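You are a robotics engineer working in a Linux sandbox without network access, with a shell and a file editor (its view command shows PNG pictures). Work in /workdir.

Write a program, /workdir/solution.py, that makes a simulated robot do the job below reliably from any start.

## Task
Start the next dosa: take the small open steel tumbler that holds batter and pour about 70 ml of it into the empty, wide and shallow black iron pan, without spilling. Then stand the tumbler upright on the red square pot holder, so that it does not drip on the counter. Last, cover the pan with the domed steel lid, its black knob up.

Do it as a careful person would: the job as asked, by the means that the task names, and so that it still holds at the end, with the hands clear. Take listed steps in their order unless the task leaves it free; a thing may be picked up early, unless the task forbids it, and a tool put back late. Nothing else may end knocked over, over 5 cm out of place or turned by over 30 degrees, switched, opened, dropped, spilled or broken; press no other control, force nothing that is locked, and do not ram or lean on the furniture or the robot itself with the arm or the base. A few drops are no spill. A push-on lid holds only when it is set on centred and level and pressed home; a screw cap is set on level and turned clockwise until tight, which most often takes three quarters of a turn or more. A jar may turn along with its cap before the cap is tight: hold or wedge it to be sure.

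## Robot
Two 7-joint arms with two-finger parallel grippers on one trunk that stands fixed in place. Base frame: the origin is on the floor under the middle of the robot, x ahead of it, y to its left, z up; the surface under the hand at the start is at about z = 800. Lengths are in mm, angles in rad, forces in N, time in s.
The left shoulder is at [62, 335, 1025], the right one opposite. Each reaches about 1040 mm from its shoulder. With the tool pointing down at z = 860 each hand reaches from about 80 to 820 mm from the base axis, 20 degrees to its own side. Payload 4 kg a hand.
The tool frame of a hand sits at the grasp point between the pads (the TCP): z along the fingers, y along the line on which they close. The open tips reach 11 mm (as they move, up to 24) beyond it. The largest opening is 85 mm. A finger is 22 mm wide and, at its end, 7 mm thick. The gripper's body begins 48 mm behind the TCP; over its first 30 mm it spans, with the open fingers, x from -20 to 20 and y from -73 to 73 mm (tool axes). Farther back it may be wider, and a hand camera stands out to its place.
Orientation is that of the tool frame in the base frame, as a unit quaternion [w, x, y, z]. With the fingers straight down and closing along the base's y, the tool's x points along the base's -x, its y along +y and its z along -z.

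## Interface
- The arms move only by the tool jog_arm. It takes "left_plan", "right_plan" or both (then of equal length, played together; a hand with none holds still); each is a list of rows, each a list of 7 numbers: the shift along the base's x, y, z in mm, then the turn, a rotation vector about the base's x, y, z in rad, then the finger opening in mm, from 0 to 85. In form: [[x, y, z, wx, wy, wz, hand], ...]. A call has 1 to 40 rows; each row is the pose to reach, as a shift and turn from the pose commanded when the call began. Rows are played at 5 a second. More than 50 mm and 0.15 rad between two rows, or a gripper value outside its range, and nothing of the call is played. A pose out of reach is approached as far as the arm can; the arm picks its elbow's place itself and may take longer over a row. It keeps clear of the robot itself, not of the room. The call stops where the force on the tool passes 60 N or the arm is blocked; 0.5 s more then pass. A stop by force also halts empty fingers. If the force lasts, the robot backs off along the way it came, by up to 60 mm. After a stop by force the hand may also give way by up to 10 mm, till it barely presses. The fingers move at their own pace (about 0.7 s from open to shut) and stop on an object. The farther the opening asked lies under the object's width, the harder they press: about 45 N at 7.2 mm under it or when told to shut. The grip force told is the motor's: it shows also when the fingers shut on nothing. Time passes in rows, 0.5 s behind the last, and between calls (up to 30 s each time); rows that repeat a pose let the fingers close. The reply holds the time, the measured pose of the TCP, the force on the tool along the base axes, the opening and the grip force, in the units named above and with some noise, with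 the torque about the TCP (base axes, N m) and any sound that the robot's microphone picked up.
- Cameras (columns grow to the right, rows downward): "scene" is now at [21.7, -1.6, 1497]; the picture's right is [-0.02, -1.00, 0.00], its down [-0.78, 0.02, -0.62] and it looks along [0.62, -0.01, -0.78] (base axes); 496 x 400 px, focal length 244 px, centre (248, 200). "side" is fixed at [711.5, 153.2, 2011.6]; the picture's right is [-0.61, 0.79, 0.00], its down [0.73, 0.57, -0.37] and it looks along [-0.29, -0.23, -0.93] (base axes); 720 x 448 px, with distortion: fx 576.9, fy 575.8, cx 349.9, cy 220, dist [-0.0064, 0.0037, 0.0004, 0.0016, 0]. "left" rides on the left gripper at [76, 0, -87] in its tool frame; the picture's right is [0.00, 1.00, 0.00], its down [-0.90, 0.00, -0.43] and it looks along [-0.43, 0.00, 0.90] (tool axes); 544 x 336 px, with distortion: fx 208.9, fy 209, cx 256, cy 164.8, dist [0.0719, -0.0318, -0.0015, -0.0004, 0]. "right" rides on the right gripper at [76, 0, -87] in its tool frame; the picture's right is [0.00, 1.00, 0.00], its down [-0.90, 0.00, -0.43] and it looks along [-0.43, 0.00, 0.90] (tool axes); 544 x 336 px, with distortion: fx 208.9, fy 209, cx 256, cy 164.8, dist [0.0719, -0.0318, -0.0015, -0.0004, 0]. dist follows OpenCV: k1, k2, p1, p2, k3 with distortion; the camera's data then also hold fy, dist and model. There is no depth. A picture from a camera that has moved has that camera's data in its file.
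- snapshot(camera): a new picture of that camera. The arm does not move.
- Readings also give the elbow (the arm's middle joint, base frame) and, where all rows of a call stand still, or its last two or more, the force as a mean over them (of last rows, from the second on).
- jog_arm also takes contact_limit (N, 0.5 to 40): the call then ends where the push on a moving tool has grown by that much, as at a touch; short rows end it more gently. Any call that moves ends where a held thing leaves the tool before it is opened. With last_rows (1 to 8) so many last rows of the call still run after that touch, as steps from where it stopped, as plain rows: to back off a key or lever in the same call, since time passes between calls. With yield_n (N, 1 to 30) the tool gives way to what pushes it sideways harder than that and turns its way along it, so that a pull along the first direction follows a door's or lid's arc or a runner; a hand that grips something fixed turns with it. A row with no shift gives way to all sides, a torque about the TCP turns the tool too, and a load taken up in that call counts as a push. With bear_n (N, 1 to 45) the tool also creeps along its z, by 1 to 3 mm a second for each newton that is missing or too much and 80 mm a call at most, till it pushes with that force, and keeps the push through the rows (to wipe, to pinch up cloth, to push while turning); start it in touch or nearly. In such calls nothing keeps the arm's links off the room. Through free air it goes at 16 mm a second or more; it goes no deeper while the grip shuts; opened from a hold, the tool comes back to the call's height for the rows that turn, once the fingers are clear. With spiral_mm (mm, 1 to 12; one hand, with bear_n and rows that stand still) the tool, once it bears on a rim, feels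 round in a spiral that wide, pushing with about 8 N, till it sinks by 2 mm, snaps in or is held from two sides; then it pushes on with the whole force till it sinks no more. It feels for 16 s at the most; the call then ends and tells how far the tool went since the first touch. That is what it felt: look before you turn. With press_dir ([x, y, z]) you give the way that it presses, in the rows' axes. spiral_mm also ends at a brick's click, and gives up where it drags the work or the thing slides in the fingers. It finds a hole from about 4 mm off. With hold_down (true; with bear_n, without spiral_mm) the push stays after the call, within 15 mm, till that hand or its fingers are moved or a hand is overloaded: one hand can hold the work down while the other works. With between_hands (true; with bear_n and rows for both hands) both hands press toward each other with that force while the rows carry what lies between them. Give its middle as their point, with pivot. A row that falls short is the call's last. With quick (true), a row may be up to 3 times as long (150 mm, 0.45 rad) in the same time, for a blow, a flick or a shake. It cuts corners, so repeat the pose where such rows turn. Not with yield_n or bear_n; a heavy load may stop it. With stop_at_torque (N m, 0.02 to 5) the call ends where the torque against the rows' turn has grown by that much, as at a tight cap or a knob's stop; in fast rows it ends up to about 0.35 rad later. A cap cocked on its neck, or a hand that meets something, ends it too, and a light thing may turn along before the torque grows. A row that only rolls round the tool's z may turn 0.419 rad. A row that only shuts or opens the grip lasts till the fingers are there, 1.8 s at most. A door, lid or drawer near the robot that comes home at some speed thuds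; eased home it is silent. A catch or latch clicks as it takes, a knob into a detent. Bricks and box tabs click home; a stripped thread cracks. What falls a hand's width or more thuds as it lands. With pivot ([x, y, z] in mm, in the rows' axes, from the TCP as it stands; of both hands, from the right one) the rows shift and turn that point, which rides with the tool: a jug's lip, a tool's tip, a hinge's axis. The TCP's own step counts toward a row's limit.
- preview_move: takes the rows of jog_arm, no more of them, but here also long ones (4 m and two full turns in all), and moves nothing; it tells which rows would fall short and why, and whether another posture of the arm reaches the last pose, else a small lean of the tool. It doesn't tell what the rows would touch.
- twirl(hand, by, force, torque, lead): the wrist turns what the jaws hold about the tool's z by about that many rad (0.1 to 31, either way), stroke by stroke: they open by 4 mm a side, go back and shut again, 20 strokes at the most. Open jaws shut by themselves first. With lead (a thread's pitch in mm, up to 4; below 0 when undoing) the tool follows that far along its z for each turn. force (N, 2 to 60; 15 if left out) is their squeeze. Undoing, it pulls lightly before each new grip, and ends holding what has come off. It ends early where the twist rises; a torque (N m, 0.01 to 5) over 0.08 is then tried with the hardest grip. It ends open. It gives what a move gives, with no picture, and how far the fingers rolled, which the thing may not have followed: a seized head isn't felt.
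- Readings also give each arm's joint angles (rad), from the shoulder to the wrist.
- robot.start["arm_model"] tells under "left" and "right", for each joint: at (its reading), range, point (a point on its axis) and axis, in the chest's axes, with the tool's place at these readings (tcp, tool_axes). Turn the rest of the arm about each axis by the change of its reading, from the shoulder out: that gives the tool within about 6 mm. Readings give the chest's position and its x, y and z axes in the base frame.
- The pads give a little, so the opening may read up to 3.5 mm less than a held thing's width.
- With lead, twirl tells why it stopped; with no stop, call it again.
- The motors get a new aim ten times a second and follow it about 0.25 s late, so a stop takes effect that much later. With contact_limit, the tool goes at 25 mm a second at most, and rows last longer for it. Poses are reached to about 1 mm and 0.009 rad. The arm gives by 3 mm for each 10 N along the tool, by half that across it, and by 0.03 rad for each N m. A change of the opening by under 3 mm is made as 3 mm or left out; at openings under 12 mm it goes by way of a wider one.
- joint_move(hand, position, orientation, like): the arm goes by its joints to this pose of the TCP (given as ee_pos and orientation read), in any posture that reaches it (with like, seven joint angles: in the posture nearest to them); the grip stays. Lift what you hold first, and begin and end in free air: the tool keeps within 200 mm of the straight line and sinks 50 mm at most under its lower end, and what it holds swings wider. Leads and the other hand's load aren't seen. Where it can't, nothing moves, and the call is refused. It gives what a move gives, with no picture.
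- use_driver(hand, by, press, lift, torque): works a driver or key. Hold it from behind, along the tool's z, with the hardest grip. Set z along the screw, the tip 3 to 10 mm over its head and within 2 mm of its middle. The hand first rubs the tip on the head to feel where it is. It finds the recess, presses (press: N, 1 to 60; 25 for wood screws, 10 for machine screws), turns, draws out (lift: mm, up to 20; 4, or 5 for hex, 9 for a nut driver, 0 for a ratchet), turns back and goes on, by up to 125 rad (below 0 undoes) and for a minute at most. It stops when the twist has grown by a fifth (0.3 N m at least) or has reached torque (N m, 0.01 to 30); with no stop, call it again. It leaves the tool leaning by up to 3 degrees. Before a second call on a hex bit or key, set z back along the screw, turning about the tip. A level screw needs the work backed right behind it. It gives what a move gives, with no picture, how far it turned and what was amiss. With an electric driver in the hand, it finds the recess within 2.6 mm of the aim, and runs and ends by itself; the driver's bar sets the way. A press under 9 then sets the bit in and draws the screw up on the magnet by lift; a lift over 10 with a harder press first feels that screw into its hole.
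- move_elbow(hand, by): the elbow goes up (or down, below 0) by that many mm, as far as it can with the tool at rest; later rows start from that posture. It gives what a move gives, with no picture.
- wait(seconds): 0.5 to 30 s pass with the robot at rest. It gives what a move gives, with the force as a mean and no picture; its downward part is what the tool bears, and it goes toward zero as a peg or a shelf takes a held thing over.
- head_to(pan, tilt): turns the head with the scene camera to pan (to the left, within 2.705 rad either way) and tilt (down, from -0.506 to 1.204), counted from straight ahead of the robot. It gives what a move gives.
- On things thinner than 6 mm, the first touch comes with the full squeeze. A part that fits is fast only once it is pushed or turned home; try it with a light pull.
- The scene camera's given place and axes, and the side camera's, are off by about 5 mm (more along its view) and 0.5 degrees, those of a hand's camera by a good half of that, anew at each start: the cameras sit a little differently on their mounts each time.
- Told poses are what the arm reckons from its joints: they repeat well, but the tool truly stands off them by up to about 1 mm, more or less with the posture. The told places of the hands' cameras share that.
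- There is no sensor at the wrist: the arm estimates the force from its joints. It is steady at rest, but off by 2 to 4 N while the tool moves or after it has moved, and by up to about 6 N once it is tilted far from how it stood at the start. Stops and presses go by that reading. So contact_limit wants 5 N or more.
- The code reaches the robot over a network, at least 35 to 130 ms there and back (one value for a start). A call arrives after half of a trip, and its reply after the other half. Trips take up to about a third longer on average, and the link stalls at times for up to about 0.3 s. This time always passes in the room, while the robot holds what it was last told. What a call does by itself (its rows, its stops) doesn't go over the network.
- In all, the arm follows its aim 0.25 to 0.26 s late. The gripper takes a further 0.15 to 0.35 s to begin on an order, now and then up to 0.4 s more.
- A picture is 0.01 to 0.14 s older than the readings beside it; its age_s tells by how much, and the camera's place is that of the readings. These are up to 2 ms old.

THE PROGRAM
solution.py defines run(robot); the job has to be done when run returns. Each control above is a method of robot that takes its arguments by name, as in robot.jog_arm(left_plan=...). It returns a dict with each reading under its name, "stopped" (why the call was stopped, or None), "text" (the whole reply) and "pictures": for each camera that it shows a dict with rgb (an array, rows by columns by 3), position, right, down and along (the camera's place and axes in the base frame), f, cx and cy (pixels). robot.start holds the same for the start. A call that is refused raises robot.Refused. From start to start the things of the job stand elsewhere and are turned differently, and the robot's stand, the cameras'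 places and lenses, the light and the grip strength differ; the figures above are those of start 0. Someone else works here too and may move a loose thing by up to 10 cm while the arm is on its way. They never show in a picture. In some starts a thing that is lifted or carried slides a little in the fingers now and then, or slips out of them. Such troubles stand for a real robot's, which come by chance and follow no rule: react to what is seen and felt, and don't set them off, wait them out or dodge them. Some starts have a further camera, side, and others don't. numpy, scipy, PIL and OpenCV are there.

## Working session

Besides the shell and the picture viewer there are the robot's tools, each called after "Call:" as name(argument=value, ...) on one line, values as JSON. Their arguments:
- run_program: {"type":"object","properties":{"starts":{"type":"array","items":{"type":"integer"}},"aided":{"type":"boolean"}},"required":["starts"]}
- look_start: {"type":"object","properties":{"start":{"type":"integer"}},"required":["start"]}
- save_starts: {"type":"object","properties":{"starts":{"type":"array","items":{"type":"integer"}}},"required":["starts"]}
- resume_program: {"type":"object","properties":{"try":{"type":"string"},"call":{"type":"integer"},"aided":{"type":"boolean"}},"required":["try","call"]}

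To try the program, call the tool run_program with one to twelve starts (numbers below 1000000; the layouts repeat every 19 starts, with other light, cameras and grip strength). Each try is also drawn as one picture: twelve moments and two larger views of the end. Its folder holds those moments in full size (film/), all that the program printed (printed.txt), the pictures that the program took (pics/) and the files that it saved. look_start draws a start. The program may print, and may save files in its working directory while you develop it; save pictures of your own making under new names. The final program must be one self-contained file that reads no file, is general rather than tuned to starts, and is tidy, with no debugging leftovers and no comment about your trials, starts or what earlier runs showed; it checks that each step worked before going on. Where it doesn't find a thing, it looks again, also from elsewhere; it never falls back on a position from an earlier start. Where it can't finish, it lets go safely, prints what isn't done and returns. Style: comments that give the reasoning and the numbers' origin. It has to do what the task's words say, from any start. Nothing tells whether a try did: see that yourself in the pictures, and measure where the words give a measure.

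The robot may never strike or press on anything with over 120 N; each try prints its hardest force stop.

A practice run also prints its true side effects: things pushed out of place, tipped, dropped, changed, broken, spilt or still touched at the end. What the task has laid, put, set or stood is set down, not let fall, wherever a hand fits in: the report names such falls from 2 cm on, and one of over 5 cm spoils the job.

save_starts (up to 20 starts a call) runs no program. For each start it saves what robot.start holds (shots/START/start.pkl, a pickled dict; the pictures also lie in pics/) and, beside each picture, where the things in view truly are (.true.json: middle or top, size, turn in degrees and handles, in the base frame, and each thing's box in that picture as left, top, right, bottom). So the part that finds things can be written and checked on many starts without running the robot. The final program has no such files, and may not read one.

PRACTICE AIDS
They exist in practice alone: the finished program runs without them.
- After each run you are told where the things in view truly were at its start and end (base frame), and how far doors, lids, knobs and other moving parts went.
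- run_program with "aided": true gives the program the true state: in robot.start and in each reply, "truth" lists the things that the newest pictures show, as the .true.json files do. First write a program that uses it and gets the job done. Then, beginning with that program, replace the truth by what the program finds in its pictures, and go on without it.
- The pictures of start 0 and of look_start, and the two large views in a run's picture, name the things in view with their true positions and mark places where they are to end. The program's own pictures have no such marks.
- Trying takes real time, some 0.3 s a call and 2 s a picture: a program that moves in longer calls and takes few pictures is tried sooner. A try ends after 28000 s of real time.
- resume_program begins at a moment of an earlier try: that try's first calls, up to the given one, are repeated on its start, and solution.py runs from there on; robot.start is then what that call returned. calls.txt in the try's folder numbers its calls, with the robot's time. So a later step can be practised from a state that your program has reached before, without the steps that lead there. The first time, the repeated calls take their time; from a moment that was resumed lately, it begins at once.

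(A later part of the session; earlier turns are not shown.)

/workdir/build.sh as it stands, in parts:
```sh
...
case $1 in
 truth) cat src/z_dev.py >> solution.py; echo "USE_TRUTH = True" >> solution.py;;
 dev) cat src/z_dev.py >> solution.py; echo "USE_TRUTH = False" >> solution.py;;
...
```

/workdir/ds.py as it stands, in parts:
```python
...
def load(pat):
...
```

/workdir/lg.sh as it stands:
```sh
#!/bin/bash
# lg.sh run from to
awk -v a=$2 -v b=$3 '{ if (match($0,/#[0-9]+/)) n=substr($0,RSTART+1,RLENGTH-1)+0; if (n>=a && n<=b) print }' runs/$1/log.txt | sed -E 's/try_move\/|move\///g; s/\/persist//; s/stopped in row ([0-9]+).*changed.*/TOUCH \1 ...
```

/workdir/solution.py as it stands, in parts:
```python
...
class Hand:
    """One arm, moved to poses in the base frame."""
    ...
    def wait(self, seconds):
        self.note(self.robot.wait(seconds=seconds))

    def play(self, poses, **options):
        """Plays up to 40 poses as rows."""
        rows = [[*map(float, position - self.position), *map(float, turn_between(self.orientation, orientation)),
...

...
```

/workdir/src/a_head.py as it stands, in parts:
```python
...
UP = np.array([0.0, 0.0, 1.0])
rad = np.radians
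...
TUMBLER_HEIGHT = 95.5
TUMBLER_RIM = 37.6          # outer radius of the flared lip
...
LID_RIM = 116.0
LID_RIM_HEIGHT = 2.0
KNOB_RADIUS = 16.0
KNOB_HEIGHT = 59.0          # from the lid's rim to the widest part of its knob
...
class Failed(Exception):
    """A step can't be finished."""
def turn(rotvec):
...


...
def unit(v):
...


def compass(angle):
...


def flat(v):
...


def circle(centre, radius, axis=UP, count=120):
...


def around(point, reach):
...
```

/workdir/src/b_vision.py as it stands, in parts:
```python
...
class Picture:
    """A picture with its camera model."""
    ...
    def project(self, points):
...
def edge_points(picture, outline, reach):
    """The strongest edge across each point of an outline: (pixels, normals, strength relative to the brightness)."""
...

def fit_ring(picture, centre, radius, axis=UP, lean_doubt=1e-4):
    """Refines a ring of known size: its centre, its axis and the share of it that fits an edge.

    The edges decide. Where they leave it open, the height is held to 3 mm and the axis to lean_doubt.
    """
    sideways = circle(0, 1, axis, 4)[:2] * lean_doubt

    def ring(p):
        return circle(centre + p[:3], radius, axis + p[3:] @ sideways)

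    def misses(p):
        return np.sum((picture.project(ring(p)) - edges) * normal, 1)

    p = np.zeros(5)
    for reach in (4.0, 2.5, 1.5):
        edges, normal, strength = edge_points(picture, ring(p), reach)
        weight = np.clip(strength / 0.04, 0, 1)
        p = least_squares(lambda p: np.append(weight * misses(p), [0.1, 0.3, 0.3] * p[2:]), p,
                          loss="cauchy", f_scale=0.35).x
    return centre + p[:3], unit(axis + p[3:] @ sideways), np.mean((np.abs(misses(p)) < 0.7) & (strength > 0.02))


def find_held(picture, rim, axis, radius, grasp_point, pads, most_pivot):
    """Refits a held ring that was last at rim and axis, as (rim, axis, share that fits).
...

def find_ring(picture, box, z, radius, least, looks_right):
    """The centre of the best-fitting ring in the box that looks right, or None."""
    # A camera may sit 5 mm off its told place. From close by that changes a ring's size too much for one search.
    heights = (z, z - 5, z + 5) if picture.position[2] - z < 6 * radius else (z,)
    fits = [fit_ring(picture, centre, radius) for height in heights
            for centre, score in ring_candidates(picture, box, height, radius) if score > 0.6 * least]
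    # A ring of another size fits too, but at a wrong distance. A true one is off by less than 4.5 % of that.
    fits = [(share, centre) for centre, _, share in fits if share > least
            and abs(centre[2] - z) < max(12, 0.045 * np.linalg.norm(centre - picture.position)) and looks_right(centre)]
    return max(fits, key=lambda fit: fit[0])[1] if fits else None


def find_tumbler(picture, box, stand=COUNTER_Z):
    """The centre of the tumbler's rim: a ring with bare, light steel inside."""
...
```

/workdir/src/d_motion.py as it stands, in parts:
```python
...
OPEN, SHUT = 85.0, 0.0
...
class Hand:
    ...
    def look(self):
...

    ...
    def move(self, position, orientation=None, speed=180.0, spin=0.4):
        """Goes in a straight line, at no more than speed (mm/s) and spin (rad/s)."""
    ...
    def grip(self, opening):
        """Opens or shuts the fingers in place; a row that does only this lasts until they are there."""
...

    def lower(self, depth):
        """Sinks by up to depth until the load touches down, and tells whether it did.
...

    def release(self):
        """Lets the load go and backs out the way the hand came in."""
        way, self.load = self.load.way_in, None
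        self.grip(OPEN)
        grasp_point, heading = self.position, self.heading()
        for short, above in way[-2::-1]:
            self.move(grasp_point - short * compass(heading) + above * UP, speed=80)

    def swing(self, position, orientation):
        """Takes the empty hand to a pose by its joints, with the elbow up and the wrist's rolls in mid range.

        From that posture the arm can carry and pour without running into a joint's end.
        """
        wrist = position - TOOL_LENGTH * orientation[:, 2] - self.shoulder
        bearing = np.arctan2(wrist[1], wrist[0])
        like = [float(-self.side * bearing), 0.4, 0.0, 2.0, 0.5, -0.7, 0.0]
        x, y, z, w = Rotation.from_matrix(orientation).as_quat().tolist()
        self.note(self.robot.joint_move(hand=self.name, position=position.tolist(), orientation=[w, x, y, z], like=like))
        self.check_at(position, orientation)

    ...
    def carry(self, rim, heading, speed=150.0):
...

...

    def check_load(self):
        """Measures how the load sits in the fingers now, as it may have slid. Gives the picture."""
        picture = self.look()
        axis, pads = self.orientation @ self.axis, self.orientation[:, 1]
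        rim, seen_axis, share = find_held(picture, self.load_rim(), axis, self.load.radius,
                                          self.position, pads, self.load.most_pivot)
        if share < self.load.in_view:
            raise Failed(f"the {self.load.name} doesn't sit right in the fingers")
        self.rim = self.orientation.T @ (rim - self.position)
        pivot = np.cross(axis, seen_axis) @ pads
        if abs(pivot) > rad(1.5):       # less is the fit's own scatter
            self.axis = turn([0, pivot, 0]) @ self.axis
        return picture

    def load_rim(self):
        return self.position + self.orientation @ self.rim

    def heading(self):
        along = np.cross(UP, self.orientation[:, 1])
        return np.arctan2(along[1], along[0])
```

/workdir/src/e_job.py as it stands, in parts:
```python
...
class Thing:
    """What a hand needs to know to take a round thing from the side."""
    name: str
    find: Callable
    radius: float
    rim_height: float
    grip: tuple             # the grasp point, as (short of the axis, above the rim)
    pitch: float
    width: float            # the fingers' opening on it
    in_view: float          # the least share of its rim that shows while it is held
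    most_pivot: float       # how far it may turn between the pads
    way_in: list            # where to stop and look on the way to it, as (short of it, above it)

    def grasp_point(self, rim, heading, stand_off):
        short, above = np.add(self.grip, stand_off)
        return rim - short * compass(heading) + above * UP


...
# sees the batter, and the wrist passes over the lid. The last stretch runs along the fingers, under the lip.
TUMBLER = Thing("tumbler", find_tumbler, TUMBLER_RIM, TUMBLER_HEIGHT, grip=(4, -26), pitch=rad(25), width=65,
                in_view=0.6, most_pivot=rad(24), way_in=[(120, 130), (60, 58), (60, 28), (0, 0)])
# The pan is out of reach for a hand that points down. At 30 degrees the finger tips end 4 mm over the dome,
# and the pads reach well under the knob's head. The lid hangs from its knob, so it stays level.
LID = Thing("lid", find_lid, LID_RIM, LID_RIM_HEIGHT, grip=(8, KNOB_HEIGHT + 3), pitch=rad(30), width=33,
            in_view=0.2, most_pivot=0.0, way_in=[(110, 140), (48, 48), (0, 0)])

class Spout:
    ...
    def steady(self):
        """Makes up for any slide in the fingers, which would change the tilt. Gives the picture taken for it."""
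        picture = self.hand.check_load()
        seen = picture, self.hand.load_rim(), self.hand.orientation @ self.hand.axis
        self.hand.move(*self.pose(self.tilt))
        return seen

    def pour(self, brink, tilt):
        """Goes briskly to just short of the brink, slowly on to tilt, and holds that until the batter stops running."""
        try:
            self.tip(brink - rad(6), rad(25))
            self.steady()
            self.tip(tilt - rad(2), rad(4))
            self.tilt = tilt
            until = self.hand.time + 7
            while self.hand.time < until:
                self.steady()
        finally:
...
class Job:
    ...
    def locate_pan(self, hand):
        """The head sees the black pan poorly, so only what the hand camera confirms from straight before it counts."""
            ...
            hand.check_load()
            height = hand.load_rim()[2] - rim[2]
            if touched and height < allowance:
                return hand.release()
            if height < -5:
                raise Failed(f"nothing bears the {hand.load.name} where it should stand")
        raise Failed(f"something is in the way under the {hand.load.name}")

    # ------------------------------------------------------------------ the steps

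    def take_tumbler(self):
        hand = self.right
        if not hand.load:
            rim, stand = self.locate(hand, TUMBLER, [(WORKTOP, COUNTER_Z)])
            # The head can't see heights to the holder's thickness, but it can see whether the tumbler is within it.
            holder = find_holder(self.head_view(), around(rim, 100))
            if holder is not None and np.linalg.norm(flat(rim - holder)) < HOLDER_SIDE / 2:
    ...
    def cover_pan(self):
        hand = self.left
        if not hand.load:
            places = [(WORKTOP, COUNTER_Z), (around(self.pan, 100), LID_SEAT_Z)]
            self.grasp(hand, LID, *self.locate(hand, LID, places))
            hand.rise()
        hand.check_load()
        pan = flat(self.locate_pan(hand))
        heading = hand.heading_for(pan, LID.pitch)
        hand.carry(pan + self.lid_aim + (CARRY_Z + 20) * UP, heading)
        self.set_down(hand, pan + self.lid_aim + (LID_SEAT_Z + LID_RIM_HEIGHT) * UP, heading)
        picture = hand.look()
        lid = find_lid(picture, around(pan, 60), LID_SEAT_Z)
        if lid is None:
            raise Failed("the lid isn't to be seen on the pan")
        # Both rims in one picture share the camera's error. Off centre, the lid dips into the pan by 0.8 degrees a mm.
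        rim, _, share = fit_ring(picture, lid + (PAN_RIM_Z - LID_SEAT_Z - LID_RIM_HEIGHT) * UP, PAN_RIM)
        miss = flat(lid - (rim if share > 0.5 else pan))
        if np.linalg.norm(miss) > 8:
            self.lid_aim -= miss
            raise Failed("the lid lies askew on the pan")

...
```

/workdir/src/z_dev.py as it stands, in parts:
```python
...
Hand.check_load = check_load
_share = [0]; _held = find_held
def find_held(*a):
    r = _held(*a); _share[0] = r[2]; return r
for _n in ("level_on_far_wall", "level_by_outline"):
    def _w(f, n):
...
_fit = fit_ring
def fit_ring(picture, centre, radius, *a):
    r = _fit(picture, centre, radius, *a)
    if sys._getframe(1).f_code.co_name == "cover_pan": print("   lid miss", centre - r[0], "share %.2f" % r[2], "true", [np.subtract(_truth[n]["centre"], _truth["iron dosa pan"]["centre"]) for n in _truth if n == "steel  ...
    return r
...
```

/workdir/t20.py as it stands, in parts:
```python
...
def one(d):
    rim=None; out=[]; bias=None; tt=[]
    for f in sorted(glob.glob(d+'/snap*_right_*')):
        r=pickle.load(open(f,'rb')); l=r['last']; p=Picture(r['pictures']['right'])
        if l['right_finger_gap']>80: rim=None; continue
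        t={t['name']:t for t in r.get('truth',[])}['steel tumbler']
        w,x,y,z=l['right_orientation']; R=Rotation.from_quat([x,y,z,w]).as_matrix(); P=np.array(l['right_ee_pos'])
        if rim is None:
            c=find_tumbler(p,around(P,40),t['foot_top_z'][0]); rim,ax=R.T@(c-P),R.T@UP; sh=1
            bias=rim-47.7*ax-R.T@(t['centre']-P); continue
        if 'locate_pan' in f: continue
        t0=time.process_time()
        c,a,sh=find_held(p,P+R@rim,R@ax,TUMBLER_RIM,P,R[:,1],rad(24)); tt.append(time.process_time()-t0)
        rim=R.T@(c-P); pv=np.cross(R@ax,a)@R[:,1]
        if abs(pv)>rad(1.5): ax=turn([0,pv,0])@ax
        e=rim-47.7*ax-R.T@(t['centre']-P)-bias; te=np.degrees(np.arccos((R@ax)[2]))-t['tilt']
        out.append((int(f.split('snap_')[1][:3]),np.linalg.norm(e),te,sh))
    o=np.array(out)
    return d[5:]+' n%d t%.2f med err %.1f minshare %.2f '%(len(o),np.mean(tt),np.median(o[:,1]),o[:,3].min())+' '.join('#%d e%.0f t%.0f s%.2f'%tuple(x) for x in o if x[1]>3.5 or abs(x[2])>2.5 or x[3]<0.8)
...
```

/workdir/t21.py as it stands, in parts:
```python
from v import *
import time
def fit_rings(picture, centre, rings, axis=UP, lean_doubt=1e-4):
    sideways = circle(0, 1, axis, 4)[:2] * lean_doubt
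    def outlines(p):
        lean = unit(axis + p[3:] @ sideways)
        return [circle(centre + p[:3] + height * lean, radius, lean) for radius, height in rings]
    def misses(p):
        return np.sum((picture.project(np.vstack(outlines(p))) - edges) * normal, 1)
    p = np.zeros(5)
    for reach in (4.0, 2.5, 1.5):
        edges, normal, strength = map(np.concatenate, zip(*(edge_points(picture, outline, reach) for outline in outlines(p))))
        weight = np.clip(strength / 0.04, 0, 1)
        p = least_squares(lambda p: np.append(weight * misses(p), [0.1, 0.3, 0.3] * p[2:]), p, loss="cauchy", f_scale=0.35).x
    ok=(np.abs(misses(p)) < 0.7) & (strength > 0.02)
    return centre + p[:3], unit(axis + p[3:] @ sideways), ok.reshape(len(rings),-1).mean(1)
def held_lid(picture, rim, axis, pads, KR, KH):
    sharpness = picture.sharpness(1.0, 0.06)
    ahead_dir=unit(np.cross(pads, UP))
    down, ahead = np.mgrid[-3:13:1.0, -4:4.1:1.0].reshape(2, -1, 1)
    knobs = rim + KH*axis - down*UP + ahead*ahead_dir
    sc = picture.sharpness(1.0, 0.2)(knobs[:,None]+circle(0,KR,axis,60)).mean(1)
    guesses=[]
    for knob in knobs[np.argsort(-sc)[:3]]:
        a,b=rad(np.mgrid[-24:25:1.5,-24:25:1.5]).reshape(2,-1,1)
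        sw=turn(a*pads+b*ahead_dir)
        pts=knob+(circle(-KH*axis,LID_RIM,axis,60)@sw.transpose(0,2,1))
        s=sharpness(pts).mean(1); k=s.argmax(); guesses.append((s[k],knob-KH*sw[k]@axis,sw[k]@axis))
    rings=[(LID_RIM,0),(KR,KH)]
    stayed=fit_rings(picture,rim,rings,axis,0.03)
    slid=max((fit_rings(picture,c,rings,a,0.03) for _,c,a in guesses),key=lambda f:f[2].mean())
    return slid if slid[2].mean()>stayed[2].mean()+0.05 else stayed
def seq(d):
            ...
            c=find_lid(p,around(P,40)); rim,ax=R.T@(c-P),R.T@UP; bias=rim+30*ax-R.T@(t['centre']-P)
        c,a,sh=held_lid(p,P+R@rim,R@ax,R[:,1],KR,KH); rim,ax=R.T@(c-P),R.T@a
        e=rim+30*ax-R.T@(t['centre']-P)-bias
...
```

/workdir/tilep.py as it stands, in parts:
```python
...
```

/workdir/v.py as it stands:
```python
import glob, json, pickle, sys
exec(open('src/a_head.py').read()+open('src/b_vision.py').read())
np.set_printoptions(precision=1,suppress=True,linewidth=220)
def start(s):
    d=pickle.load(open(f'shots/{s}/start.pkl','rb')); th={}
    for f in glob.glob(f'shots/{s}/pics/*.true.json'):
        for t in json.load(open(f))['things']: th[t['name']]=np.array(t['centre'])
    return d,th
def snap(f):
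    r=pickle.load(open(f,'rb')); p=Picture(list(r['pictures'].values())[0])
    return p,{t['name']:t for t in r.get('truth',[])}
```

```bash
cd /workdir && sed -i 's/radius, lean) for radius, height in rings\]/radius, lean, 120 if radius>30 else NK) for radius, height in rings]/; s/ok.reshape(len(rings),-1).mean(1)/np.array([ok.mean(),ok[:120].mean()])/; s/f\[2\].mean()/f[2][0]/; s/slid\[2\].mean()>stayed\[2\].mean()/slid[2][0]>stayed[2][0]/; s/^import time/import os; NK=int(os.environ["NK"])/' t21.py; for nk in 16 30; do NK=$nk python3 t21.py 16 59 'runs/010_start10' 'runs/013_start12' 'runs/013_start14' 'runs/014_*' | sed -E 's/s0\.[0-9]+\//s/g'; done
```

```text
010_start10 | e2 p-0.0 r0.2 T0 s0.54 | e3 p-0.0 r0.1 T0 s0.56 | e2 p0.0 r0.4 T0 s0.49 | e2 p0.7 r2.0 T2 s0.60 | e2 p0.7 r2.0 T2 s0.58
013_start12 | e1 p-0.2 r-0.2 T0 s0.56 | e1 p-0.2 r-0.2 T0 s0.56 | e1 p-0.2 r-0.4 T0 s0.51 | e1 p-0.3 r-0.3 T0 s0.58 | e1 p0.2 r-0.2 T1 s0.54
013_start14 | e1 p-0.4 r0.3 T0 s0.52 | e1 p-0.4 r0.3 T0 s0.57 | e1 p-0.3 r0.3 T0 s0.53 | e2 p1.3 r7.3 T7 s0.58
014_start14 | e1 p-0.4 r0.3 T0 s0.52 | e1 p-0.1 r0.6 T0 s0.52 | e0 p0.2 r2.3 T2 s0.54 | e2 p1.1 r8.9 T8 s0.52 | e0 p0.3 r8.9 T9 s0.57 | e1 p0.5 r12.5 T12 s0.59 | e1 p0.7 r15.0 T14 s0.59 | e1 p0.8 r18.3 T18 s0.57 | e1 p0.9 r18.3 T18 s0.54 | e1 p1.0 r21.9 T21 s0.60 | e1 p0.9 r21.9 T22 s0.60 | e1 p1.1 r22.0 T22 s0.60 | e1 p1.1 r21.9 T22 s0.60 | e1 p0.9 r21.9 T22 s0.59
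010_start10 | e2 p-0.0 r0.2 T0 s0.53 | e3 p-0.1 r0.4 T0 s0.55 | e3 p0.0 r0.5 T0 s0.49 | e2 p0.7 r2.3 T2 s0.59 | e2 p0.7 r1.9 T2 s0.58
013_start12 | e1 p-0.2 r-0.1 T0 s0.56 | e1 p-0.2 r-0.1 T0 s0.55 | e1 p-0.2 r-0.4 T0 s0.52 | e1 p-0.3 r-0.4 T0 s0.58 | e1 p0.2 r-0.3 T1 s0.54
013_start14 | e1 p-0.4 r0.4 T0 s0.52 | e1 p-0.3 r0.4 T0 s0.57 | e1 p-0.3 r0.3 T0 s0.53 | e2 p1.2 r7.3 T7 s0.57
014_start14 | e1 p-0.4 r0.4 T0 s0.52 | e1 p-0.1 r0.5 T0 s0.52 | e1 p0.2 r2.4 T2 s0.54 | e2 p1.1 r8.8 T8 s0.51 | e1 p0.3 r8.7 T9 s0.57 | e1 p1.1 r12.4 T12 s0.56 | e2 p1.1 r14.3 T14 s0.61 | e2 p1.3 r17.9 T18 s0.55 | e1 p0.9 r18.2 T18 s0.54 | e1 p0.9 r21.9 T21 s0.60 | e1 p0.8 r21.8 T22 s0.60 | e1 p0.9 r21.9 T22 s0.58 | e1 p1.0 r21.8 T22 s0.60 | e1 p0.6 r21.7 T22 s0.59
```

```bash
cd /workdir && python3 - <<'E'
s=open('src/b_vision.py').read()
a=s.index('def fit_ring('); b=s.index('def find_ring(')
s=s[:a]+'''def fit_ring(picture, centre, radius, axis=UP, lean_doubt=1e-4, with_knob=False):
    """Refines a ring of known size: its centre, its axis and the share of it that fits an edge.

    The edges decide. Where they leave it open, the height is held to 3 mm and the axis to lean_doubt.
    The lid's knob may join in; its rounded edge is less sure than a rim, so it gets few points.
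    """
    sideways = circle(0, 1, axis, 4)[:2] * lean_doubt

    def outlines(p):
        middle, lean = centre + p[:3], unit(axis + p[3:] @ sideways)
        knob = [circle(middle + KNOB_HEIGHT * lean, KNOB_RADIUS, lean, 16)] if with_knob else []
        return [circle(middle, radius, lean)] + knob

    def misses(p):
        return np.sum((picture.project(np.vstack(outlines(p))) - edges) * normal, 1)

    p = np.zeros(5)
    for reach in (4.0, 2.5, 1.5):
        edges, normal, strength = map(np.concatenate, zip(*(edge_points(picture, line, reach) for line in outlines(p))))
        weight = np.clip(strength / 0.04, 0, 1)
        p = least_squares(lambda p: np.append(weight * misses(p), [0.1, 0.3, 0.3] * p[2:]), p,
                          loss="cauchy", f_scale=0.35).x
    return centre + p[:3], unit(axis + p[3:] @ sideways), np.mean((np.abs(misses(p)) < 0.7) & (strength > 0.02))


'''+s[b:]
s+='''

def refit_held(picture, radius, last, guesses, with_knob=False):
    """The best fit from the guesses, each as (rim, axis), unless the last known pose fits nearly as well."""
    stayed, *slid = (fit_ring(picture, rim, radius, axis, 0.03, with_knob) for rim, axis in [last, *guesses])
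    best = max(slid, key=lambda fit: fit[2])
    return best if best[2] > stayed[2] + 0.07 else stayed


def find_held_tumbler(picture, rim, axis, grasp_point, pads):
    """Refits the held tumbler that was last at rim and axis, as (rim, axis, share that fits).

    Between two pads it can only pivot about their line and slide in their plane; being tapered, up as well as down.
    """
    up, ahead = np.mgrid[-30:36:1.5, -12:12:1.5].reshape(2, -1, 1)
    slides = up * axis + ahead * unit(np.cross(pads, axis))
    sharpness = picture.sharpness(1.0, 0.06)
    guesses = []
    for angle in rad(np.arange(-24, 25, 3)):
        swing = turn(pads * angle)
        rims = grasp_point + swing @ (rim - grasp_point) + slides
        scores = sharpness(rims[:, None] + circle(0, TUMBLER_RIM, swing @ axis, 60)).mean(1)
        guesses.append((scores.max(), rims[scores.argmax()], swing @ axis))
    guesses.sort(key=lambda guess: -guess[0])
    rim, lean, share = refit_held(picture, TUMBLER_RIM, (rim, axis), [guess[1:] for guess in guesses[:3]])
    return rim, unit(lean - pads * (pads @ (lean - axis))), share


def find_held_lid(picture, rim, axis, _, pads):
    """The same for the lid. Its knob slides only a little, but may roll any way, so the knob is found first."""
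    forward = unit(np.cross(pads, axis))
    up, ahead = np.mgrid[-12:4:1.0, -4:5:1.0].reshape(2, -1, 1)
    knobs = rim + KNOB_HEIGHT * axis + up * np.cross(forward, pads) + ahead * forward
    scores = picture.sharpness(1.0, 0.2)(knobs[:, None] + circle(0, KNOB_RADIUS, axis, 60)).mean(1)
    pivot, roll = rad(np.mgrid[-24:25:1.5, -24:25:1.5]).reshape(2, -1, 1)
    swings = turn(pivot * pads + roll * forward)
    rims = circle(-KNOB_HEIGHT * axis, LID_RIM, axis, 60) @ swings.transpose(0, 2, 1)
    sharpness = picture.sharpness(1.0, 0.06)
    guesses = []
    for knob in knobs[np.argsort(-scores)[:3]]:
        lean = swings[sharpness(knob + rims).mean(1).argmax()] @ axis
        guesses.append((knob - KNOB_HEIGHT * lean, lean))
    return refit_held(picture, LID_RIM, (rim, axis), guesses, with_knob=True)
'''
open('src/b_vision.py','w').write(s)

s=open('src/d_motion.py').read()
a=s.index('    def check_load'); b=s.index('    def heading(self)')
s=s[:a]+'''    def check_load(self):
        """Measures how the load sits in the fingers now, as it may have slid. Gives the picture."""
        picture = self.look()
        rim, axis, share = self.load.find_held(picture, self.load_rim(), self.load_axis(),
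                                               self.position, self.orientation[:, 1])
        if share < self.load.in_view:
            raise Failed(f"the {self.load.name} doesn't sit right in the fingers")
        self.rim = self.orientation.T @ (rim - self.position)
        if np.linalg.norm(axis - self.load_axis()) > rad(1.5):      # less is the fit's own scatter
            self.axis = self.orientation.T @ axis
        return picture

    def load_rim(self):
        return self.position + self.orientation @ self.rim

    def load_axis(self):
        return self.orientation @ self.axis

'''+s[b:]
a=s.index('    def release'); b=s.index('    def swing')
s=s[:a]+'''    def release(self):
        """Lets the load go and backs out the way the hand came in. The fingers spread fully only once they are clear."""
        way, self.load = self.load.way_in, None
        self.grip(min(OPEN, self.gap + 20))
        grasp_point, heading = self.position, self.heading()
        for short, above in way[-2::-1]:
            self.move(grasp_point - short * compass(heading) + above * UP, speed=80)
            self.opening = OPEN

'''+s[b:]
open('src/d_motion.py','w').write(s)

s=open('src/e_job.py').read()
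s=s.replace('''    find: Callable
    radius: float
''','''    find: Callable
    find_held: Callable
''').replace('''    most_pivot: float       # how far it may turn between the pads
''','')
s=s.replace('find_tumbler, TUMBLER_RIM, TUMBLER_HEIGHT','find_tumbler, find_held_tumbler, TUMBLER_HEIGHT').replace('find_lid, LID_RIM, LID_RIM_HEIGHT','find_lid, find_held_lid, LID_RIM_HEIGHT')
s=s.replace('in_view=0.6, most_pivot=rad(24)','in_view=0.6').replace('in_view=0.2, most_pivot=0.0','in_view=0.35').replace(" The lid hangs from its knob, so it stays level.","")
s=s.replace('self.hand.orientation @ self.hand.axis','self.hand.load_axis()')
a=s.index('''        hand.check_load()
        hand.carry(rim + 12'''); b=s.index('    # ------------------------------------------------------------------ the steps')
s=s[:a]+'''        hand.check_load()
        height = 25.0
        # A stop above the place comes from a slide on the way down or a quirk of the force reading. A true one recurs.
        for allowance in (5, 5, 9, 13):
            hand.carry(rim + (height + 5) * UP, heading, speed=60)
            touched = hand.lower(height + 5 + 8)
            hand.check_load()
            height = hand.load_rim()[2] - rim[2]
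            if touched and height < allowance:
                return hand.release()
            if height < -5:
                raise Failed(f"nothing bears the {hand.load.name} where it should stand")
        raise Failed(f"something is in the way under the {hand.load.name}")

'''+s[b:]
s=s.replace('''        pan = flat(self.locate_pan(hand))
        heading''','''        pan = flat(self.locate_pan(hand))
        hand.check_load()
        heading''')
open('src/e_job.py','w').write(s)

s=open('src/z_dev.py').read()
a=s.index('_share = [0]'); b=s.index('for _n in')
s=s[:a]+'''_share = [0]; _held = refit_held
def refit_held(*a, **k):
    r = _held(*a, **k); _share[0] = r[2]; return r
'''+s[b:]
s=s.replace("def fit_ring(picture, centre, radius, *a):","def fit_ring(picture, centre, radius, *a):")
open('src/z_dev.py','w').write(s)
E
sed -i 's/find_held(p,P+R@rim,R@ax,TUMBLER_RIM,P,R\[:,1\],rad(24))/find_held_tumbler(p,P+R@rim,R@ax,P,R[:,1])/; s/Pool(4)/Pool(2)/' t20.py
sed -i 's/c,a,sh=held_lid(p,P+R@rim,R@ax,R\[:,1\],KR,KH)/c,a,sh=find_held_lid(p,P+R@rim,R@ax,P,R[:,1]); sh=(sh,sh)/' t21.py
OMP_NUM_THREADS=1 OPENBLAS_NUM_THREADS=1 python3 t20.py 'runs/010_*' 'runs/013_*' 2>/dev/null | cut -c1-200; NK=16 python3 t21.py 16 59 'runs/008_start[3568]' 'runs/014_*' | sed -E 's/s0\.[0-9]+\//s/g' | cut -c1-330; ./build.sh dev
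```

```text
010_start10 n21 t0.25 med err 1.1 minshare 0.77 #32 e1 t-0 s0.78 #34 e1 t0 s0.77
010_start11 n21 t0.26 med err 2.5 minshare 0.79 #42 e4 t0 s0.79
010_start9 n34 t0.26 med err 2.5 minshare 0.61 #72 e4 t1 s0.95 #118 e10 t1 s0.78 #125 e13 t-0 s0.61 #132 e11 t3 s0.74
013_start12 n19 t0.26 med err 1.6 minshare 0.82 
013_start13 n21 t0.22 med err 2.5 minshare 0.81 
013_start14 n20 t0.26 med err 4.2 minshare 0.76 #29 e4 t1 s0.91 #32 e5 t-0 s0.85 #34 e4 t0 s0.76 #36 e5 t0 s0.79 #38 e5 t-0 s0.88 #40 e5 t0 s0.82 #42 e5 t0 s0.87 #46 e2 t-1 s0.78 #49 e4 t0 s0.89 #52 e
013_start16 n21 t0.25 med err 1.4 minshare 0.85 
013_start9 n21 t0.23 med err 2.0 minshare 0.78 #46 e2 t0 s0.78
008_start3 | e1 p0.6 r0.0 T0 s0.57 | e1 p-2.2 r0.1 T3 s0.62 | e2 p-0.7 r-0.3 T1 s0.51 | e1 p-1.1 r-0.0 T2 s0.61 | e1 p0.9 r0.5 T1 s0.60
008_start5 | e0 p-0.0 r-0.3 T0 s0.57 | e1 p-5.0 r-1.4 T12 s0.62 | e0 p-6.1 r-1.7 T7 s0.56 | e1 p-6.6 r-1.6 T7 s0.51
008_start6 | e2 p0.8 r-0.2 T0 s0.57 | e2 p-0.9 r-0.1 T3 s0.56 | e0 p0.9 r-0.1 T1 s0.59 | e1 p1.3 r-0.2 T1 s0.64 | e1 p-2.2 r-0.2 T2 s0.62
008_start8 | e0 p0.1 r-0.4 T0 s0.60 | e1 p-2.1 r0.3 T9 s0.57 | e2 p-8.5 r0.1 T9 s0.57 | e1 p-8.5 r0.0 T9 s0.58 | e1 p-8.6 r-0.2 T9 s0.57 | e1 p-8.4 r0.0 T9 s0.54 | e2 p-8.3 r0.1 T9 s0.56 | e1 p-8.2 r0.1 T9 s0.57 | e1 p0.4 r0.5 T0 s0.60
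014_start14 | e1 p-0.4 r0.3 T0 s0.54 | e1 p-0.1 r0.6 T0 s0.54 | e0 p0.2 r2.3 T2 s0.57 | e2 p1.1 r8.9 T8 s0.51 | e1 p0.9 r8.8 T9 s0.53 | e1 p1.2 r12.4 T12 s0.56 | e1 p0.7 r15.0 T14 s0.61 | e1 p0.8 r18.3 T18 s0.58 | e1 p0.9 r18.3 T18 s0.55 | e1 p1.0 r21.9 T21 s0.60 | e1 p0.9 r21.9 T22 s0.60 | e1 p1.1 r22.0 T22 s0.60 | e1 p1.1 r21.
1043 solution.py
```

```bash
cd /workdir && ./lg.sh 008_start8 71 77 | cut -c1-110; ./lg.sh 008_start5 104 110 | cut -c1-110; NK=16 python3 - <<'E'
from t21 import *
for d in ('runs/008_start8','runs/008_start5'):
  for n,p,R,P,t in list(seq(d))[:3]:
    print(n,'pitch %.1f'%np.degrees(np.arcsin(-R[2,2])),'cam pitch %.1f'%np.degrees(np.arcsin(-p.axes[2,2])),t['tilt'],t['foot_top_z'],t['centre'])
E
```

```text
#71 t174 l grip/take/cover_pan [ 362 -356  864]  gap 33.1  
#72 true in hand [-21.6   0.7  24. ] tilt 0
held [-47.2   7.3  38.5] [2.  7.8] share 0.56 rim z 803.0
#73 t179 l carry/rise [ 371 -355 1066]  gap 33.1  
#74 true in hand [-21.4   0.2  24.9] tilt 9
held [-53.5  -3.3  35.2] [8.7 0.7] share 0.55 rim z 1003.1
#75 t184 l carry/look_at [ 594   11 1099]  gap 33.1  
#76 true in hand [-20.9   0.9  24.4] tilt 9
find iron dosa pan None
#77 t188 l carry/cover_pan [ 814 -124 1088]  gap 33.1  REACH j4
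EVENT #77  REACH j4
Trying again, since the left hand was stopped on its way.
#104 t240 l grip/take/cover_pan [345 -65 864]  gap 33.6  
#105 true in hand [-22.4   0.5  23.7] tilt 0
held [-51.7  12.2  36.2] [6.5 9.7] share 0.52 rim z 801.4
#106 t244 l carry/rise [ 355  -73 1066]  gap 33.6  
#107 true in hand [-26.9   0.6  25.8] tilt 12
held [-53.5   1.   39.5] [7.7 1.3] share 0.60 rim z 1001.2
#108 t250 l carry/look_at [ 579   92 1103]  gap 33.6  
#109 true in hand [-27.2  -0.1  27.1] tilt 7
find iron dosa pan [ 4.7  4.9 -6.2]
#110 t254 l carry/cover_pan [ 842  -32 1089]  gap 33.6  
72 pitch 39.8 cam pitch 65.3 0 [800.0, 864.0] [363.0, -360.0, 832.0]
74 pitch 41.4 cam pitch 66.1 9 [979.0, 1090.0] [368.0, -361.0, 1034.0]
76 pitch 48.8 cam pitch 74.4 9 [1010.0, 1124.0] [594.0, 10.0, 1067.0]
105 pitch 39.9 cam pitch 65.5 0 [800.0, 864.0] [344.0, -69.0, 832.0]
107 pitch 45.5 cam pitch 69.4 12 [964.0, 1093.0] [348.0, -71.0, 1029.0]
109 pitch 48.0 cam pitch 73.5 7 [1014.0, 1117.0] [577.0, 92.0, 1065.0]
```

```bash
cd /workdir && cat > t22.py <<'E'
from v import *
for d in sorted(sum([glob.glob(a) for a in sys.argv[1:]],[])):
    rim=None; s=d[5:]
    for f in sorted(glob.glob(d+'/snap*_right_*')):
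        r=pickle.load(open(f,'rb')); l=r['last']; p=Picture(r['pictures']['right'])
        if l['right_finger_gap']>80: continue
        t={t['name']:t for t in r.get('truth',[])}['steel tumbler']
        if t['tilt']>5: continue
        w,x,y,z=l['right_orientation']; R=Rotation.from_quat([x,y,z,w]).as_matrix(); P=np.array(l['right_ee_pos'])
        if rim is None:
            c=find_tumbler(p,around(P,40),t['foot_top_z'][0]); rim,ax=R.T@(c-P),R.T@UP; s+=' find %.1f(%.2f)'%(c[2]-t['centre'][2]-47.7,fit_ring(p,c,TUMBLER_RIM)[2])
        c,a,sh=find_held_tumbler(p,P+R@rim,R@ax,P,R[:,1]); rim=R.T@(c-P)
        if np.linalg.norm(a-R@ax)>rad(1.5): ax=R.T@a
        s+=' %.1f(%.2f)'%(c[2]-t['centre'][2]-47.7,sh)
    print(s)
E
python3 t22.py 'runs/010_start1*' 'runs/013_*'; grep -h "level_\|lower " runs/013_start14/log.txt | tr '\n' ' '; python3 tilep.py viz/a.png 3 3.5 190,170,330,310 runs/013_start14/snap_016* runs/013_start14/snap_018* runs/013_start14/snap_026*
```

```text
010_start10 find 0.2(0.93) 0.1(0.98) -0.2(0.93) 0.5(0.88) 0.1(0.86) 1.2(1.00) 0.5(0.82) 0.2(0.84) 0.9(0.90) 1.0(0.93) -0.0(0.93)
010_start11 find 1.1(0.95) 1.0(0.95) 1.2(0.95) 1.1(0.88) 0.9(0.82) 1.0(0.98) 0.9(0.82) 1.0(0.88) 0.7(0.89) 0.6(0.98) 0.6(0.97)
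013_start12 find -1.4(0.95) -1.4(0.95) -0.8(0.95) -1.8(0.92) -1.3(0.87) -1.3(0.99) -1.3(0.85) -0.9(0.87) -1.0(0.90) -0.8(1.00) -1.0(0.93)
013_start13 find -5.7(0.98) -5.6(0.98) -6.1(0.88) -5.8(0.93) -5.8(0.91) -6.4(0.99) -6.3(0.88) -6.1(0.92) -6.0(0.88) -5.7(0.97) -5.4(0.93)
013_start14 find 2.2(0.93) 2.2(0.93) 2.4(0.88) 2.2(0.83) 1.5(0.85) 2.7(1.00) 2.1(0.78) 1.7(0.80) 2.3(0.88) 2.5(0.93) 2.4(0.89)
013_start16 find 4.6(0.95) 4.5(0.98) 4.8(0.92) 4.8(0.93) 4.8(0.89) 4.6(1.00) 4.2(0.88) 4.1(0.84) 4.0(0.90) 4.5(0.93) 4.0(0.89)
013_start9 find -4.7(0.93) -4.6(0.93) -4.3(0.98) -4.2(0.87) -3.7(0.86) -2.9(1.00) -3.3(0.78) -3.4(0.81) -2.8(0.81) -3.8(0.87) -4.4(0.96)
   level_on_far_wall 103.0 ml    level_on_far_wall 101.0 ml    level_by_outline 102.3 ml    level_on_far_wall 39.2 ml    level_by_outline 43.7 ml    level_on_far_wall 30.4 ml    level_by_outline 34.2 ml    lower 20.2 went 11.5 True 
```

Call:
run_program(starts=[14,17,18,19,20], aided=true)

```text
start 14: the program ran to its end; ended at 345 s after 156 calls; force stops 0; side effects: tawa lid was dropped, not set down; picture: runs/015_start14/film.png
truly, at the start (base frame, mm): steel tumbler middle [255.0, 182.0, 848.0], turned -107.0 degrees; iron dosa pan middle [779.0, -79.0, 954.0], turned -101.0 degrees; pot holder middle [449.0, 251.0, 806.0], turned -96.0 degrees; steel pan lid middle [319.0, -98.0, 832.0], turned -84.0 degrees; right burner knob middle [588.0, -75.0, 881.0], turned to 0.0 degrees (shut 0.0, open 170.0); dinner plate middle [650.0, 128.0, 922.0], turned -90.0 degrees; ragi dosa middle [651.0, 131.0, 916.0], its own corners [[620.0, 221.0, 917.0], [557.0, 120.0, 911.0], [661.0, 37.0, 914.0], [745.0, 132.0, 916.0]], 100% lying open; oil spoon middle [565.0, -300.0, 807.0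], turned 82.0 degrees
truly, at the end (base frame, mm): steel tumbler middle [439.0, 255.0, 858.0], turned -136.0 degrees; iron dosa pan middle [779.0, -79.0, 954.0], turned -101.0 degrees; pot holder middle [449.0, 251.0, 806.0], turned -96.0 degrees; steel pan lid middle [757.0, -65.0, 996.0], turned -21.0 degrees
truly, parts that move: right burner knob turns from 0 (shut) to 170 (open) degrees: 0 at the start, 0 to 0 on the way, 0 at the end; middle burner knob turns from 0 (shut) to 170 (open) degrees: 0 at the start, 0 to 0 on the way, 0 at the end; left burner knob turns from 0 (shut) to 170 (open) degrees: 0 at the start, 0 to 0 on the way, 0 at the end; left pot cupboard door turns from 0 (shut) to 108 (open) degrees: 0 at the start, 0 to 0 on the way, 0 at the end
70 ml.
EVENT #102 stopped in row 16 (left hand): the held thing left the tool; the commanded pose is now the measured one []
Trying again, since the lid slipped out of the fingers.
Trying again, since the lid is out of the hand's sight.
Trying again, since the lid is out of the hand's sight.
Trying again, since the lid is out of the hand's sight.
Trying again, since the lid is out of the hand's sight.
Stopped, since the lid is out of the hand's sight. Not done: covering the pan; the last check.

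start 17: the program ran to its end; ended at 231 s after 116 calls; force stops 0; side effects: none; picture: runs/015_start17/film.png
truly, at the start (base frame, mm): steel tumbler middle [237.0, 169.0, 848.0], turned 51.0 degrees; iron dosa pan middle [779.0, -79.0, 954.0], turned -101.0 degrees; pot holder middle [398.0, 359.0, 806.0], turned -61.0 degrees; steel pan lid middle [399.0, -74.0, 832.0], turned -83.0 degrees; right burner knob middle [588.0, -74.0, 881.0], turned to 0.0 degrees (shut 0.0, open 170.0); left burner knob middle [588.0, 383.0, 881.0], turned to 0.0 degrees (shut 0.0, open 170.0); dinner plate middle [649.0, 128.0, 922.0], turned -90.0 degrees; ragi dosa middle [651.0, 131.0, 916.0], its own corners [[620.0, 221.0, 917.0], [557.0, 120.0, 911.0], [661.0, 37.0, 914.0], [745.0, 132.0, 916.0]], 100% lying open
truly, at the end (base frame, mm): steel tumbler middle [378.0, 363.0, 858.0], turned 9.0 degrees; iron dosa pan middle [779.0, -79.0, 954.0], turned -101.0 degrees; pot holder middle [398.0, 358.0, 806.0], turned -61.0 degrees; steel pan lid middle [780.0, -80.0, 993.0], turned -24.0 degrees; lid middle [690.0, -495.0, 1079.0], turned 180.0 degrees
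truly, parts that move: right burner knob turns from 0 (shut) to 170 (open) degrees: 0 at the start, 0 to 0 on the way, 0 at the end; left burner knob turns from 0 (shut) to 170 (open) degrees: 0 at the start, 0 to 0 on the way, 0 at the end; middle burner knob turns from 0 (shut) to 170 (open) degrees: 0 at the start, 0 to 0 on the way, 0 at the end; left pot cupboard door turns from 0 (shut) to 108 (open) degrees: 0 at the start, 0 to 0 on the way, 0 at the end
Poured about 70 ml.
Done: the batter is poured, the tumbler stands on the pot holder and the pan is covered.

start 18: the program ran to its end; ended at 288 s after 149 calls; force stops 0; side effects: none; picture: runs/015_start18/film.png
truly, at the start (base frame, mm): steel tumbler middle [381.0, 135.0, 848.0], turned 179.0 degrees; iron dosa pan middle [779.0, -29.0, 954.0], turned -101.0 degrees; pot holder middle [294.0, 296.0, 806.0], turned 10.0 degrees; steel pan lid middle [296.0, -257.0, 832.0], turned -8.0 degrees; right burner knob middle [588.0, -25.0, 881.0], turned to 0.0 degrees (shut 0.0, open 170.0); dinner plate middle [650.0, 178.0, 922.0], turned -90.0 degrees; ragi dosa middle [651.0, 181.0, 916.0], its own corners [[620.0, 271.0, 917.0], [558.0, 170.0, 911.0], [661.0, 87.0, 914.0], [745.0, 182.0, 916.0]], 100% lying open; oil spoon middle [565.0, -250.0, 807.0], turned 82.0 degrees; tongs middle [515.0, -325.0, 815.0], turned -87.0 degrees
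truly, at the end (base frame, mm): steel tumbler middle [302.0, 280.0, 858.0], turned -169.0 degrees; iron dosa pan middle [779.0, -29.0, 954.0], turned -101.0 degrees; pot holder middle [294.0, 295.0, 806.0], turned 10.0 degrees; steel pan lid middle [778.0, -30.0, 993.0], turned 55.0 degrees
truly, parts that move: right burner knob turns from 0 (shut) to 170 (open) degrees: 0 at the start, 0 to 0 on the way, 0 at the end; middle burner knob turns from 0 (shut) to 170 (open) degrees: 0 at the start, 0 to 0 on the way, 0 at the end; left burner knob turns from 0 (shut) to 170 (open) degrees: 0 at the start, 0 to 0 on the way, 0 at the end; left pot cupboard door turns from 0 (shut) to 108 (open) degrees: 0 at the start, 0 to 0 on the way, 0 at the end; right pot cupboard door turns from 0 (shut) to 108 (open) degrees: 0 at the start, 0 to 0 on the way, 0 at the end
Poured about 70 ml.
Trying again, since the lid slipped out of the fingers.
Done: the batter is poured, the tumbler stands on the pot holder and the pan is covered.

start 19: the program ran to its end; ended at 227 s after 116 calls; force stops 0; side effects: none; picture: runs/015_start19/film.png
truly, at the start (base frame, mm): steel tumbler middle [438.0, -3.0, 848.0], turned 107.0 degrees; iron dosa pan middle [779.0, -79.0, 954.0], turned -101.0 degrees; pot holder middle [386.0, 297.0, 806.0], turned 159.0 degrees; steel pan lid middle [327.0, -220.0, 832.0], turned 88.0 degrees; dinner plate middle [649.0, 128.0, 922.0], turned -90.0 degrees; ragi dosa middle [651.0, 131.0, 916.0], its own corners [[620.0, 221.0, 917.0], [557.0, 120.0, 911.0], [661.0, 37.0, 914.0], [745.0, 132.0, 916.0]], 100% lying open; right burner knob middle [588.0, -74.0, 881.0], turned to 0.0 degrees (shut 0.0, open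 170.0)
truly, at the end (base frame, mm): steel tumbler middle [392.0, 316.0, 858.0], turned 87.0 degrees; iron dosa pan middle [779.0, -79.0, 954.0], turned -101.0 degrees; pot holder middle [386.0, 296.0, 806.0], turned 159.0 degrees; steel pan lid middle [781.0, -80.0, 993.0], turned 149.0 degrees; lid middle [690.0, -495.0, 1079.0], turned 180.0 degrees
truly, parts that move: right burner knob turns from 0 (shut) to 170 (open) degrees: 0 at the start, 0 to 0 on the way, 0 at the end; middle burner knob turns from 0 (shut) to 170 (open) degrees: 0 at the start, 0 to 0 on the way, 0 at the end; left burner knob turns from 0 (shut) to 170 (open) degrees: 0 at the start, 0 to 0 on the way, 0 at the end; right pot cupboard door turns from 0 (shut) to 108 (open) degrees: 0 at the start, 0 to 0 on the way, 0 at the end
Poured about 70 ml.
Done: the batter is poured, the tumbler stands on the pot holder and the pan is covered.

start 20: the program ran to its end; ended at 254 s after 136 calls; force stops 0; side effects: none; picture: runs/015_start20/film.png
truly, at the start (base frame, mm): steel tumbler middle [378.0, 98.0, 848.0], turned 4.0 degrees; iron dosa pan middle [779.0, -29.0, 954.0], turned -101.0 degrees; pot holder middle [458.0, 341.0, 806.0], turned -47.0 degrees; steel pan lid middle [322.0, -83.0, 832.0], turned 92.0 degrees; right burner knob middle [588.0, -25.0, 881.0], turned to 0.0 degrees (shut 0.0, open 170.0); dinner plate middle [650.0, 178.0, 922.0], turned -90.0 degrees; ragi dosa middle [651.0, 181.0, 916.0], its own corners [[620.0, 271.0, 917.0], [558.0, 170.0, 911.0], [661.0, 87.0, 914.0], [745.0, 182.0, 916.0]], 100% lying open; oil spoon middle [565.0, -250.0, 807.0], turned 82.0 degrees
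truly, at the end (base frame, mm): steel tumbler middle [445.0, 339.0, 858.0], turned -17.0 degrees; iron dosa pan middle [779.0, -29.0, 954.0], turned -101.0 degrees; pot holder middle [458.0, 341.0, 806.0], turned -47.0 degrees; steel pan lid middle [781.0, -32.0, 993.0], turned 163.0 degrees
truly, parts that move: right burner knob turns from 0 (shut) to 170 (open) degrees: 0 at the start, 0 to 0 on the way, 0 at the end; middle burner knob turns from 0 (shut) to 170 (open) degrees: 0 at the start, 0 to 0 on the way, 0 at the end; left burner knob turns from 0 (shut) to 170 (open) degrees: 0 at the start, 0 to 0 on the way, 0 at the end; left pot cupboard door turns from 0 (shut) to 108 (open) degrees: 0 at the start, 0 to 0 on the way, 0 at the end
Poured about 69 ml.
Done: the batter is poured, the tumbler stands on the pot holder and the pan is covered.
```

```bash
cd /workdir && ./lg.sh 015_start14 94 112 | sed -E 's/follow\///' | cut -c1-130; echo; n=$(grep -n "Trying" runs/015_start18/log.txt | head -1 | cut -d: -f1); sed -n "$((n-14)),$((n+9))p" runs/015_start18/log.txt | sed -E 's/follow\/|move\///g; s/q \[[^]]*\] ez [0-9]+//; s/^ +//' | cut -c1-130; grep -c "level_by" runs/015_start20/log.txt; grep "MOVED" runs/015_*/log.txt | cut -c1-120
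```

```text
#95 t189 l grip/grasp/cover_pan [320 -94 864]  gap 33.6  
#96 true in hand [-25.4  -0.4  19.3] tilt 0
find steel pan lid [-0.2 -3.9 -2.4]
#97 t193 l carry/rise [ 321  -93 1071]  gap 33.2  
#98 true in hand [-29.4  -1.6  19.8] tilt 3
held [-55.4  -2.6  40.1] [0.6 2.7] share 0.57 rim z 1003.4
#99 t197 l carry/look_at [ 512   78 1105]  gap 33.2  
#100 true in hand [-29.9  -0.4  20.2] tilt 1
find iron dosa pan [ 4.7 -2.1 -6. ]
#101 true in hand [-29.9  -0.4  20.2] tilt 1
held [-56.3  -2.4  40.5] [0.6 2.7] share 0.54 rim z 1035.9
#102 t202 l carry/cover_pan [ 771  -73 1095]  gap 0.0 stopped in row 16 (left hand): the held thing left the tool; the commanded p
EVENT #102 stopped in row 16 (left hand): the held thing left the tool; the commanded pose is now the measured one []
Trying again, since the lid slipped out of the fingers.
#103 t204 l grip/rise/run [ 771  -73 1095]  gap 85.0  
#104 t205 l rise [ 771  -73 1110]  gap 85.0  
#105 t214 l go_to/locate/cover_pan [ 502  241 1214]  gap 85.0  
#106 t220 l go_to/locate/cover_pan [ 345  617 1314]  gap 85.0  
find steel pan lid None
find steel pan lid [ 5.2  7.6 22.2]
#109 t227 l go_to/close_in/grasp/cover_pan [ 502  241 1215]  gap 85.0  
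#110 t230 l close_in/grasp/cover_pan [ 660    0 1165]  gap 85.0  
find steel pan lid [ 6.5  4.7 18. ]
#112 t234 l close_in/grasp [ 714  -33 1073]  gap 85.0  
find steel pan lid None
Trying again, since the lid is out of the hand's sight.

#102 true in hand [-31.1   0.5  24.1] tilt 1
find iron dosa pan [ 1.8 -1.1 -3.1]
#103 true in hand [-31.1   0.5  24.1] tilt 1
held [-57.3  -1.3  40.9] [0.1 0. ] share 0.56 rim z 1036.9
#104 t197 l carry/cover_pan [ 774  -29 1095]  gap 30.4  
#105 true in hand [-35.9  -0.6  25. ] tilt 2
held [-60.4  -0.   44.8] [-0.9  3.1] share 0.57 rim z 1019.9
#106 t199 l carry/set_down [ 774  -22 1066]  gap 30.4  
#107 t204 l lower/_l/set_down/cover_pan [ 774  -24 1042]  gap 30.0 stopped in row 21 (left hand): the force on the tool changed by
lower 38.0 went 24.1 True
#108 true in hand [-37.3  -0.3  23.6] tilt 1
held [-63.8  -0.9  39.6] [-0.9  3.1] share 0.52 rim z 967.1
#109 t205 l carry/set_down [ 779  -24 1046]  gap 30.0  
#110 t208 l lower/_l/set_down/cover_pan [ 780  -23 1043]  gap 0.0 stopped in row 8 (left hand): the held thing left the tool; the 
Trying again, since the lid slipped out of the fingers.
#111 t210 l grip/rise/persist/run [ 780  -24 1042]  gap 85.3  
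#112 t211 l rise/persist [ 780  -23 1110]  gap 85.3  
#113 t220 l go_to/locate/cover_pan/persist [ 503  241 1215]  gap 85.3  
#114 t226 l go_to/locate/cover_pan/persist [ 344  618 1315]  gap 85.3  
find steel pan lid None
find steel pan lid [5.8 1.7 9.6]
#117 t233 l go_to/close_in/grasp/cover_pan [ 502  241 1215]  gap 85.3  
#118 t237 l close_in/grasp/cover_pan/persist [ 678   29 1165]  gap 85.3  
find steel pan lid [0.7 4.4 4.2]
4
```

```bash
cd /workdir && cp solution.py old/dev_015.py && cat src/[a-d]_*.py > solution.py && cat >> solution.py <<'E'

def run(robot):
    np.set_printoptions(precision=1, suppress=True)
    h = Hand(robot, "left"); R = h.orientation; hd = compass(h.heading())
    def lid():
        return np.array([t for t in robot.snapshot(camera="left")["truth"] if t["name"] == "steel pan lid"][0]["centre"])
    c = flat(lid())
    for short in (8, 12):
        h.move(c - short * hd + 866 * UP, R, speed=30); h.grip(38)
        goal = h.position[2] - 14
        h.play([(h.position - s * UP, R) for s in np.arange(0.5, 14.1, 0.5)], contact_limit=6)
        print("short", short, "touch z", h.position[2], bool(h.stopped)); h.wait(1); print(h.position[2])
        h.move(c - short * hd + 866 * UP, R, speed=30); h.move(c - short * hd + 866 * UP, R, speed=30)
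    for short in (8, 11, 14, 17):
        c = flat(lid()); out = []
        for z in (871, 874, 877, 880):
            h.grip(45); h.move(c - short * hd + z * UP, R, speed=30); h.grip(25); out.append((round(h.position[2], 1), h.gap))
            if h.gap < 30: break
        h.grip(45); print("short", short, out, flat(lid()) - c)
E
```

```text
(no output)
```

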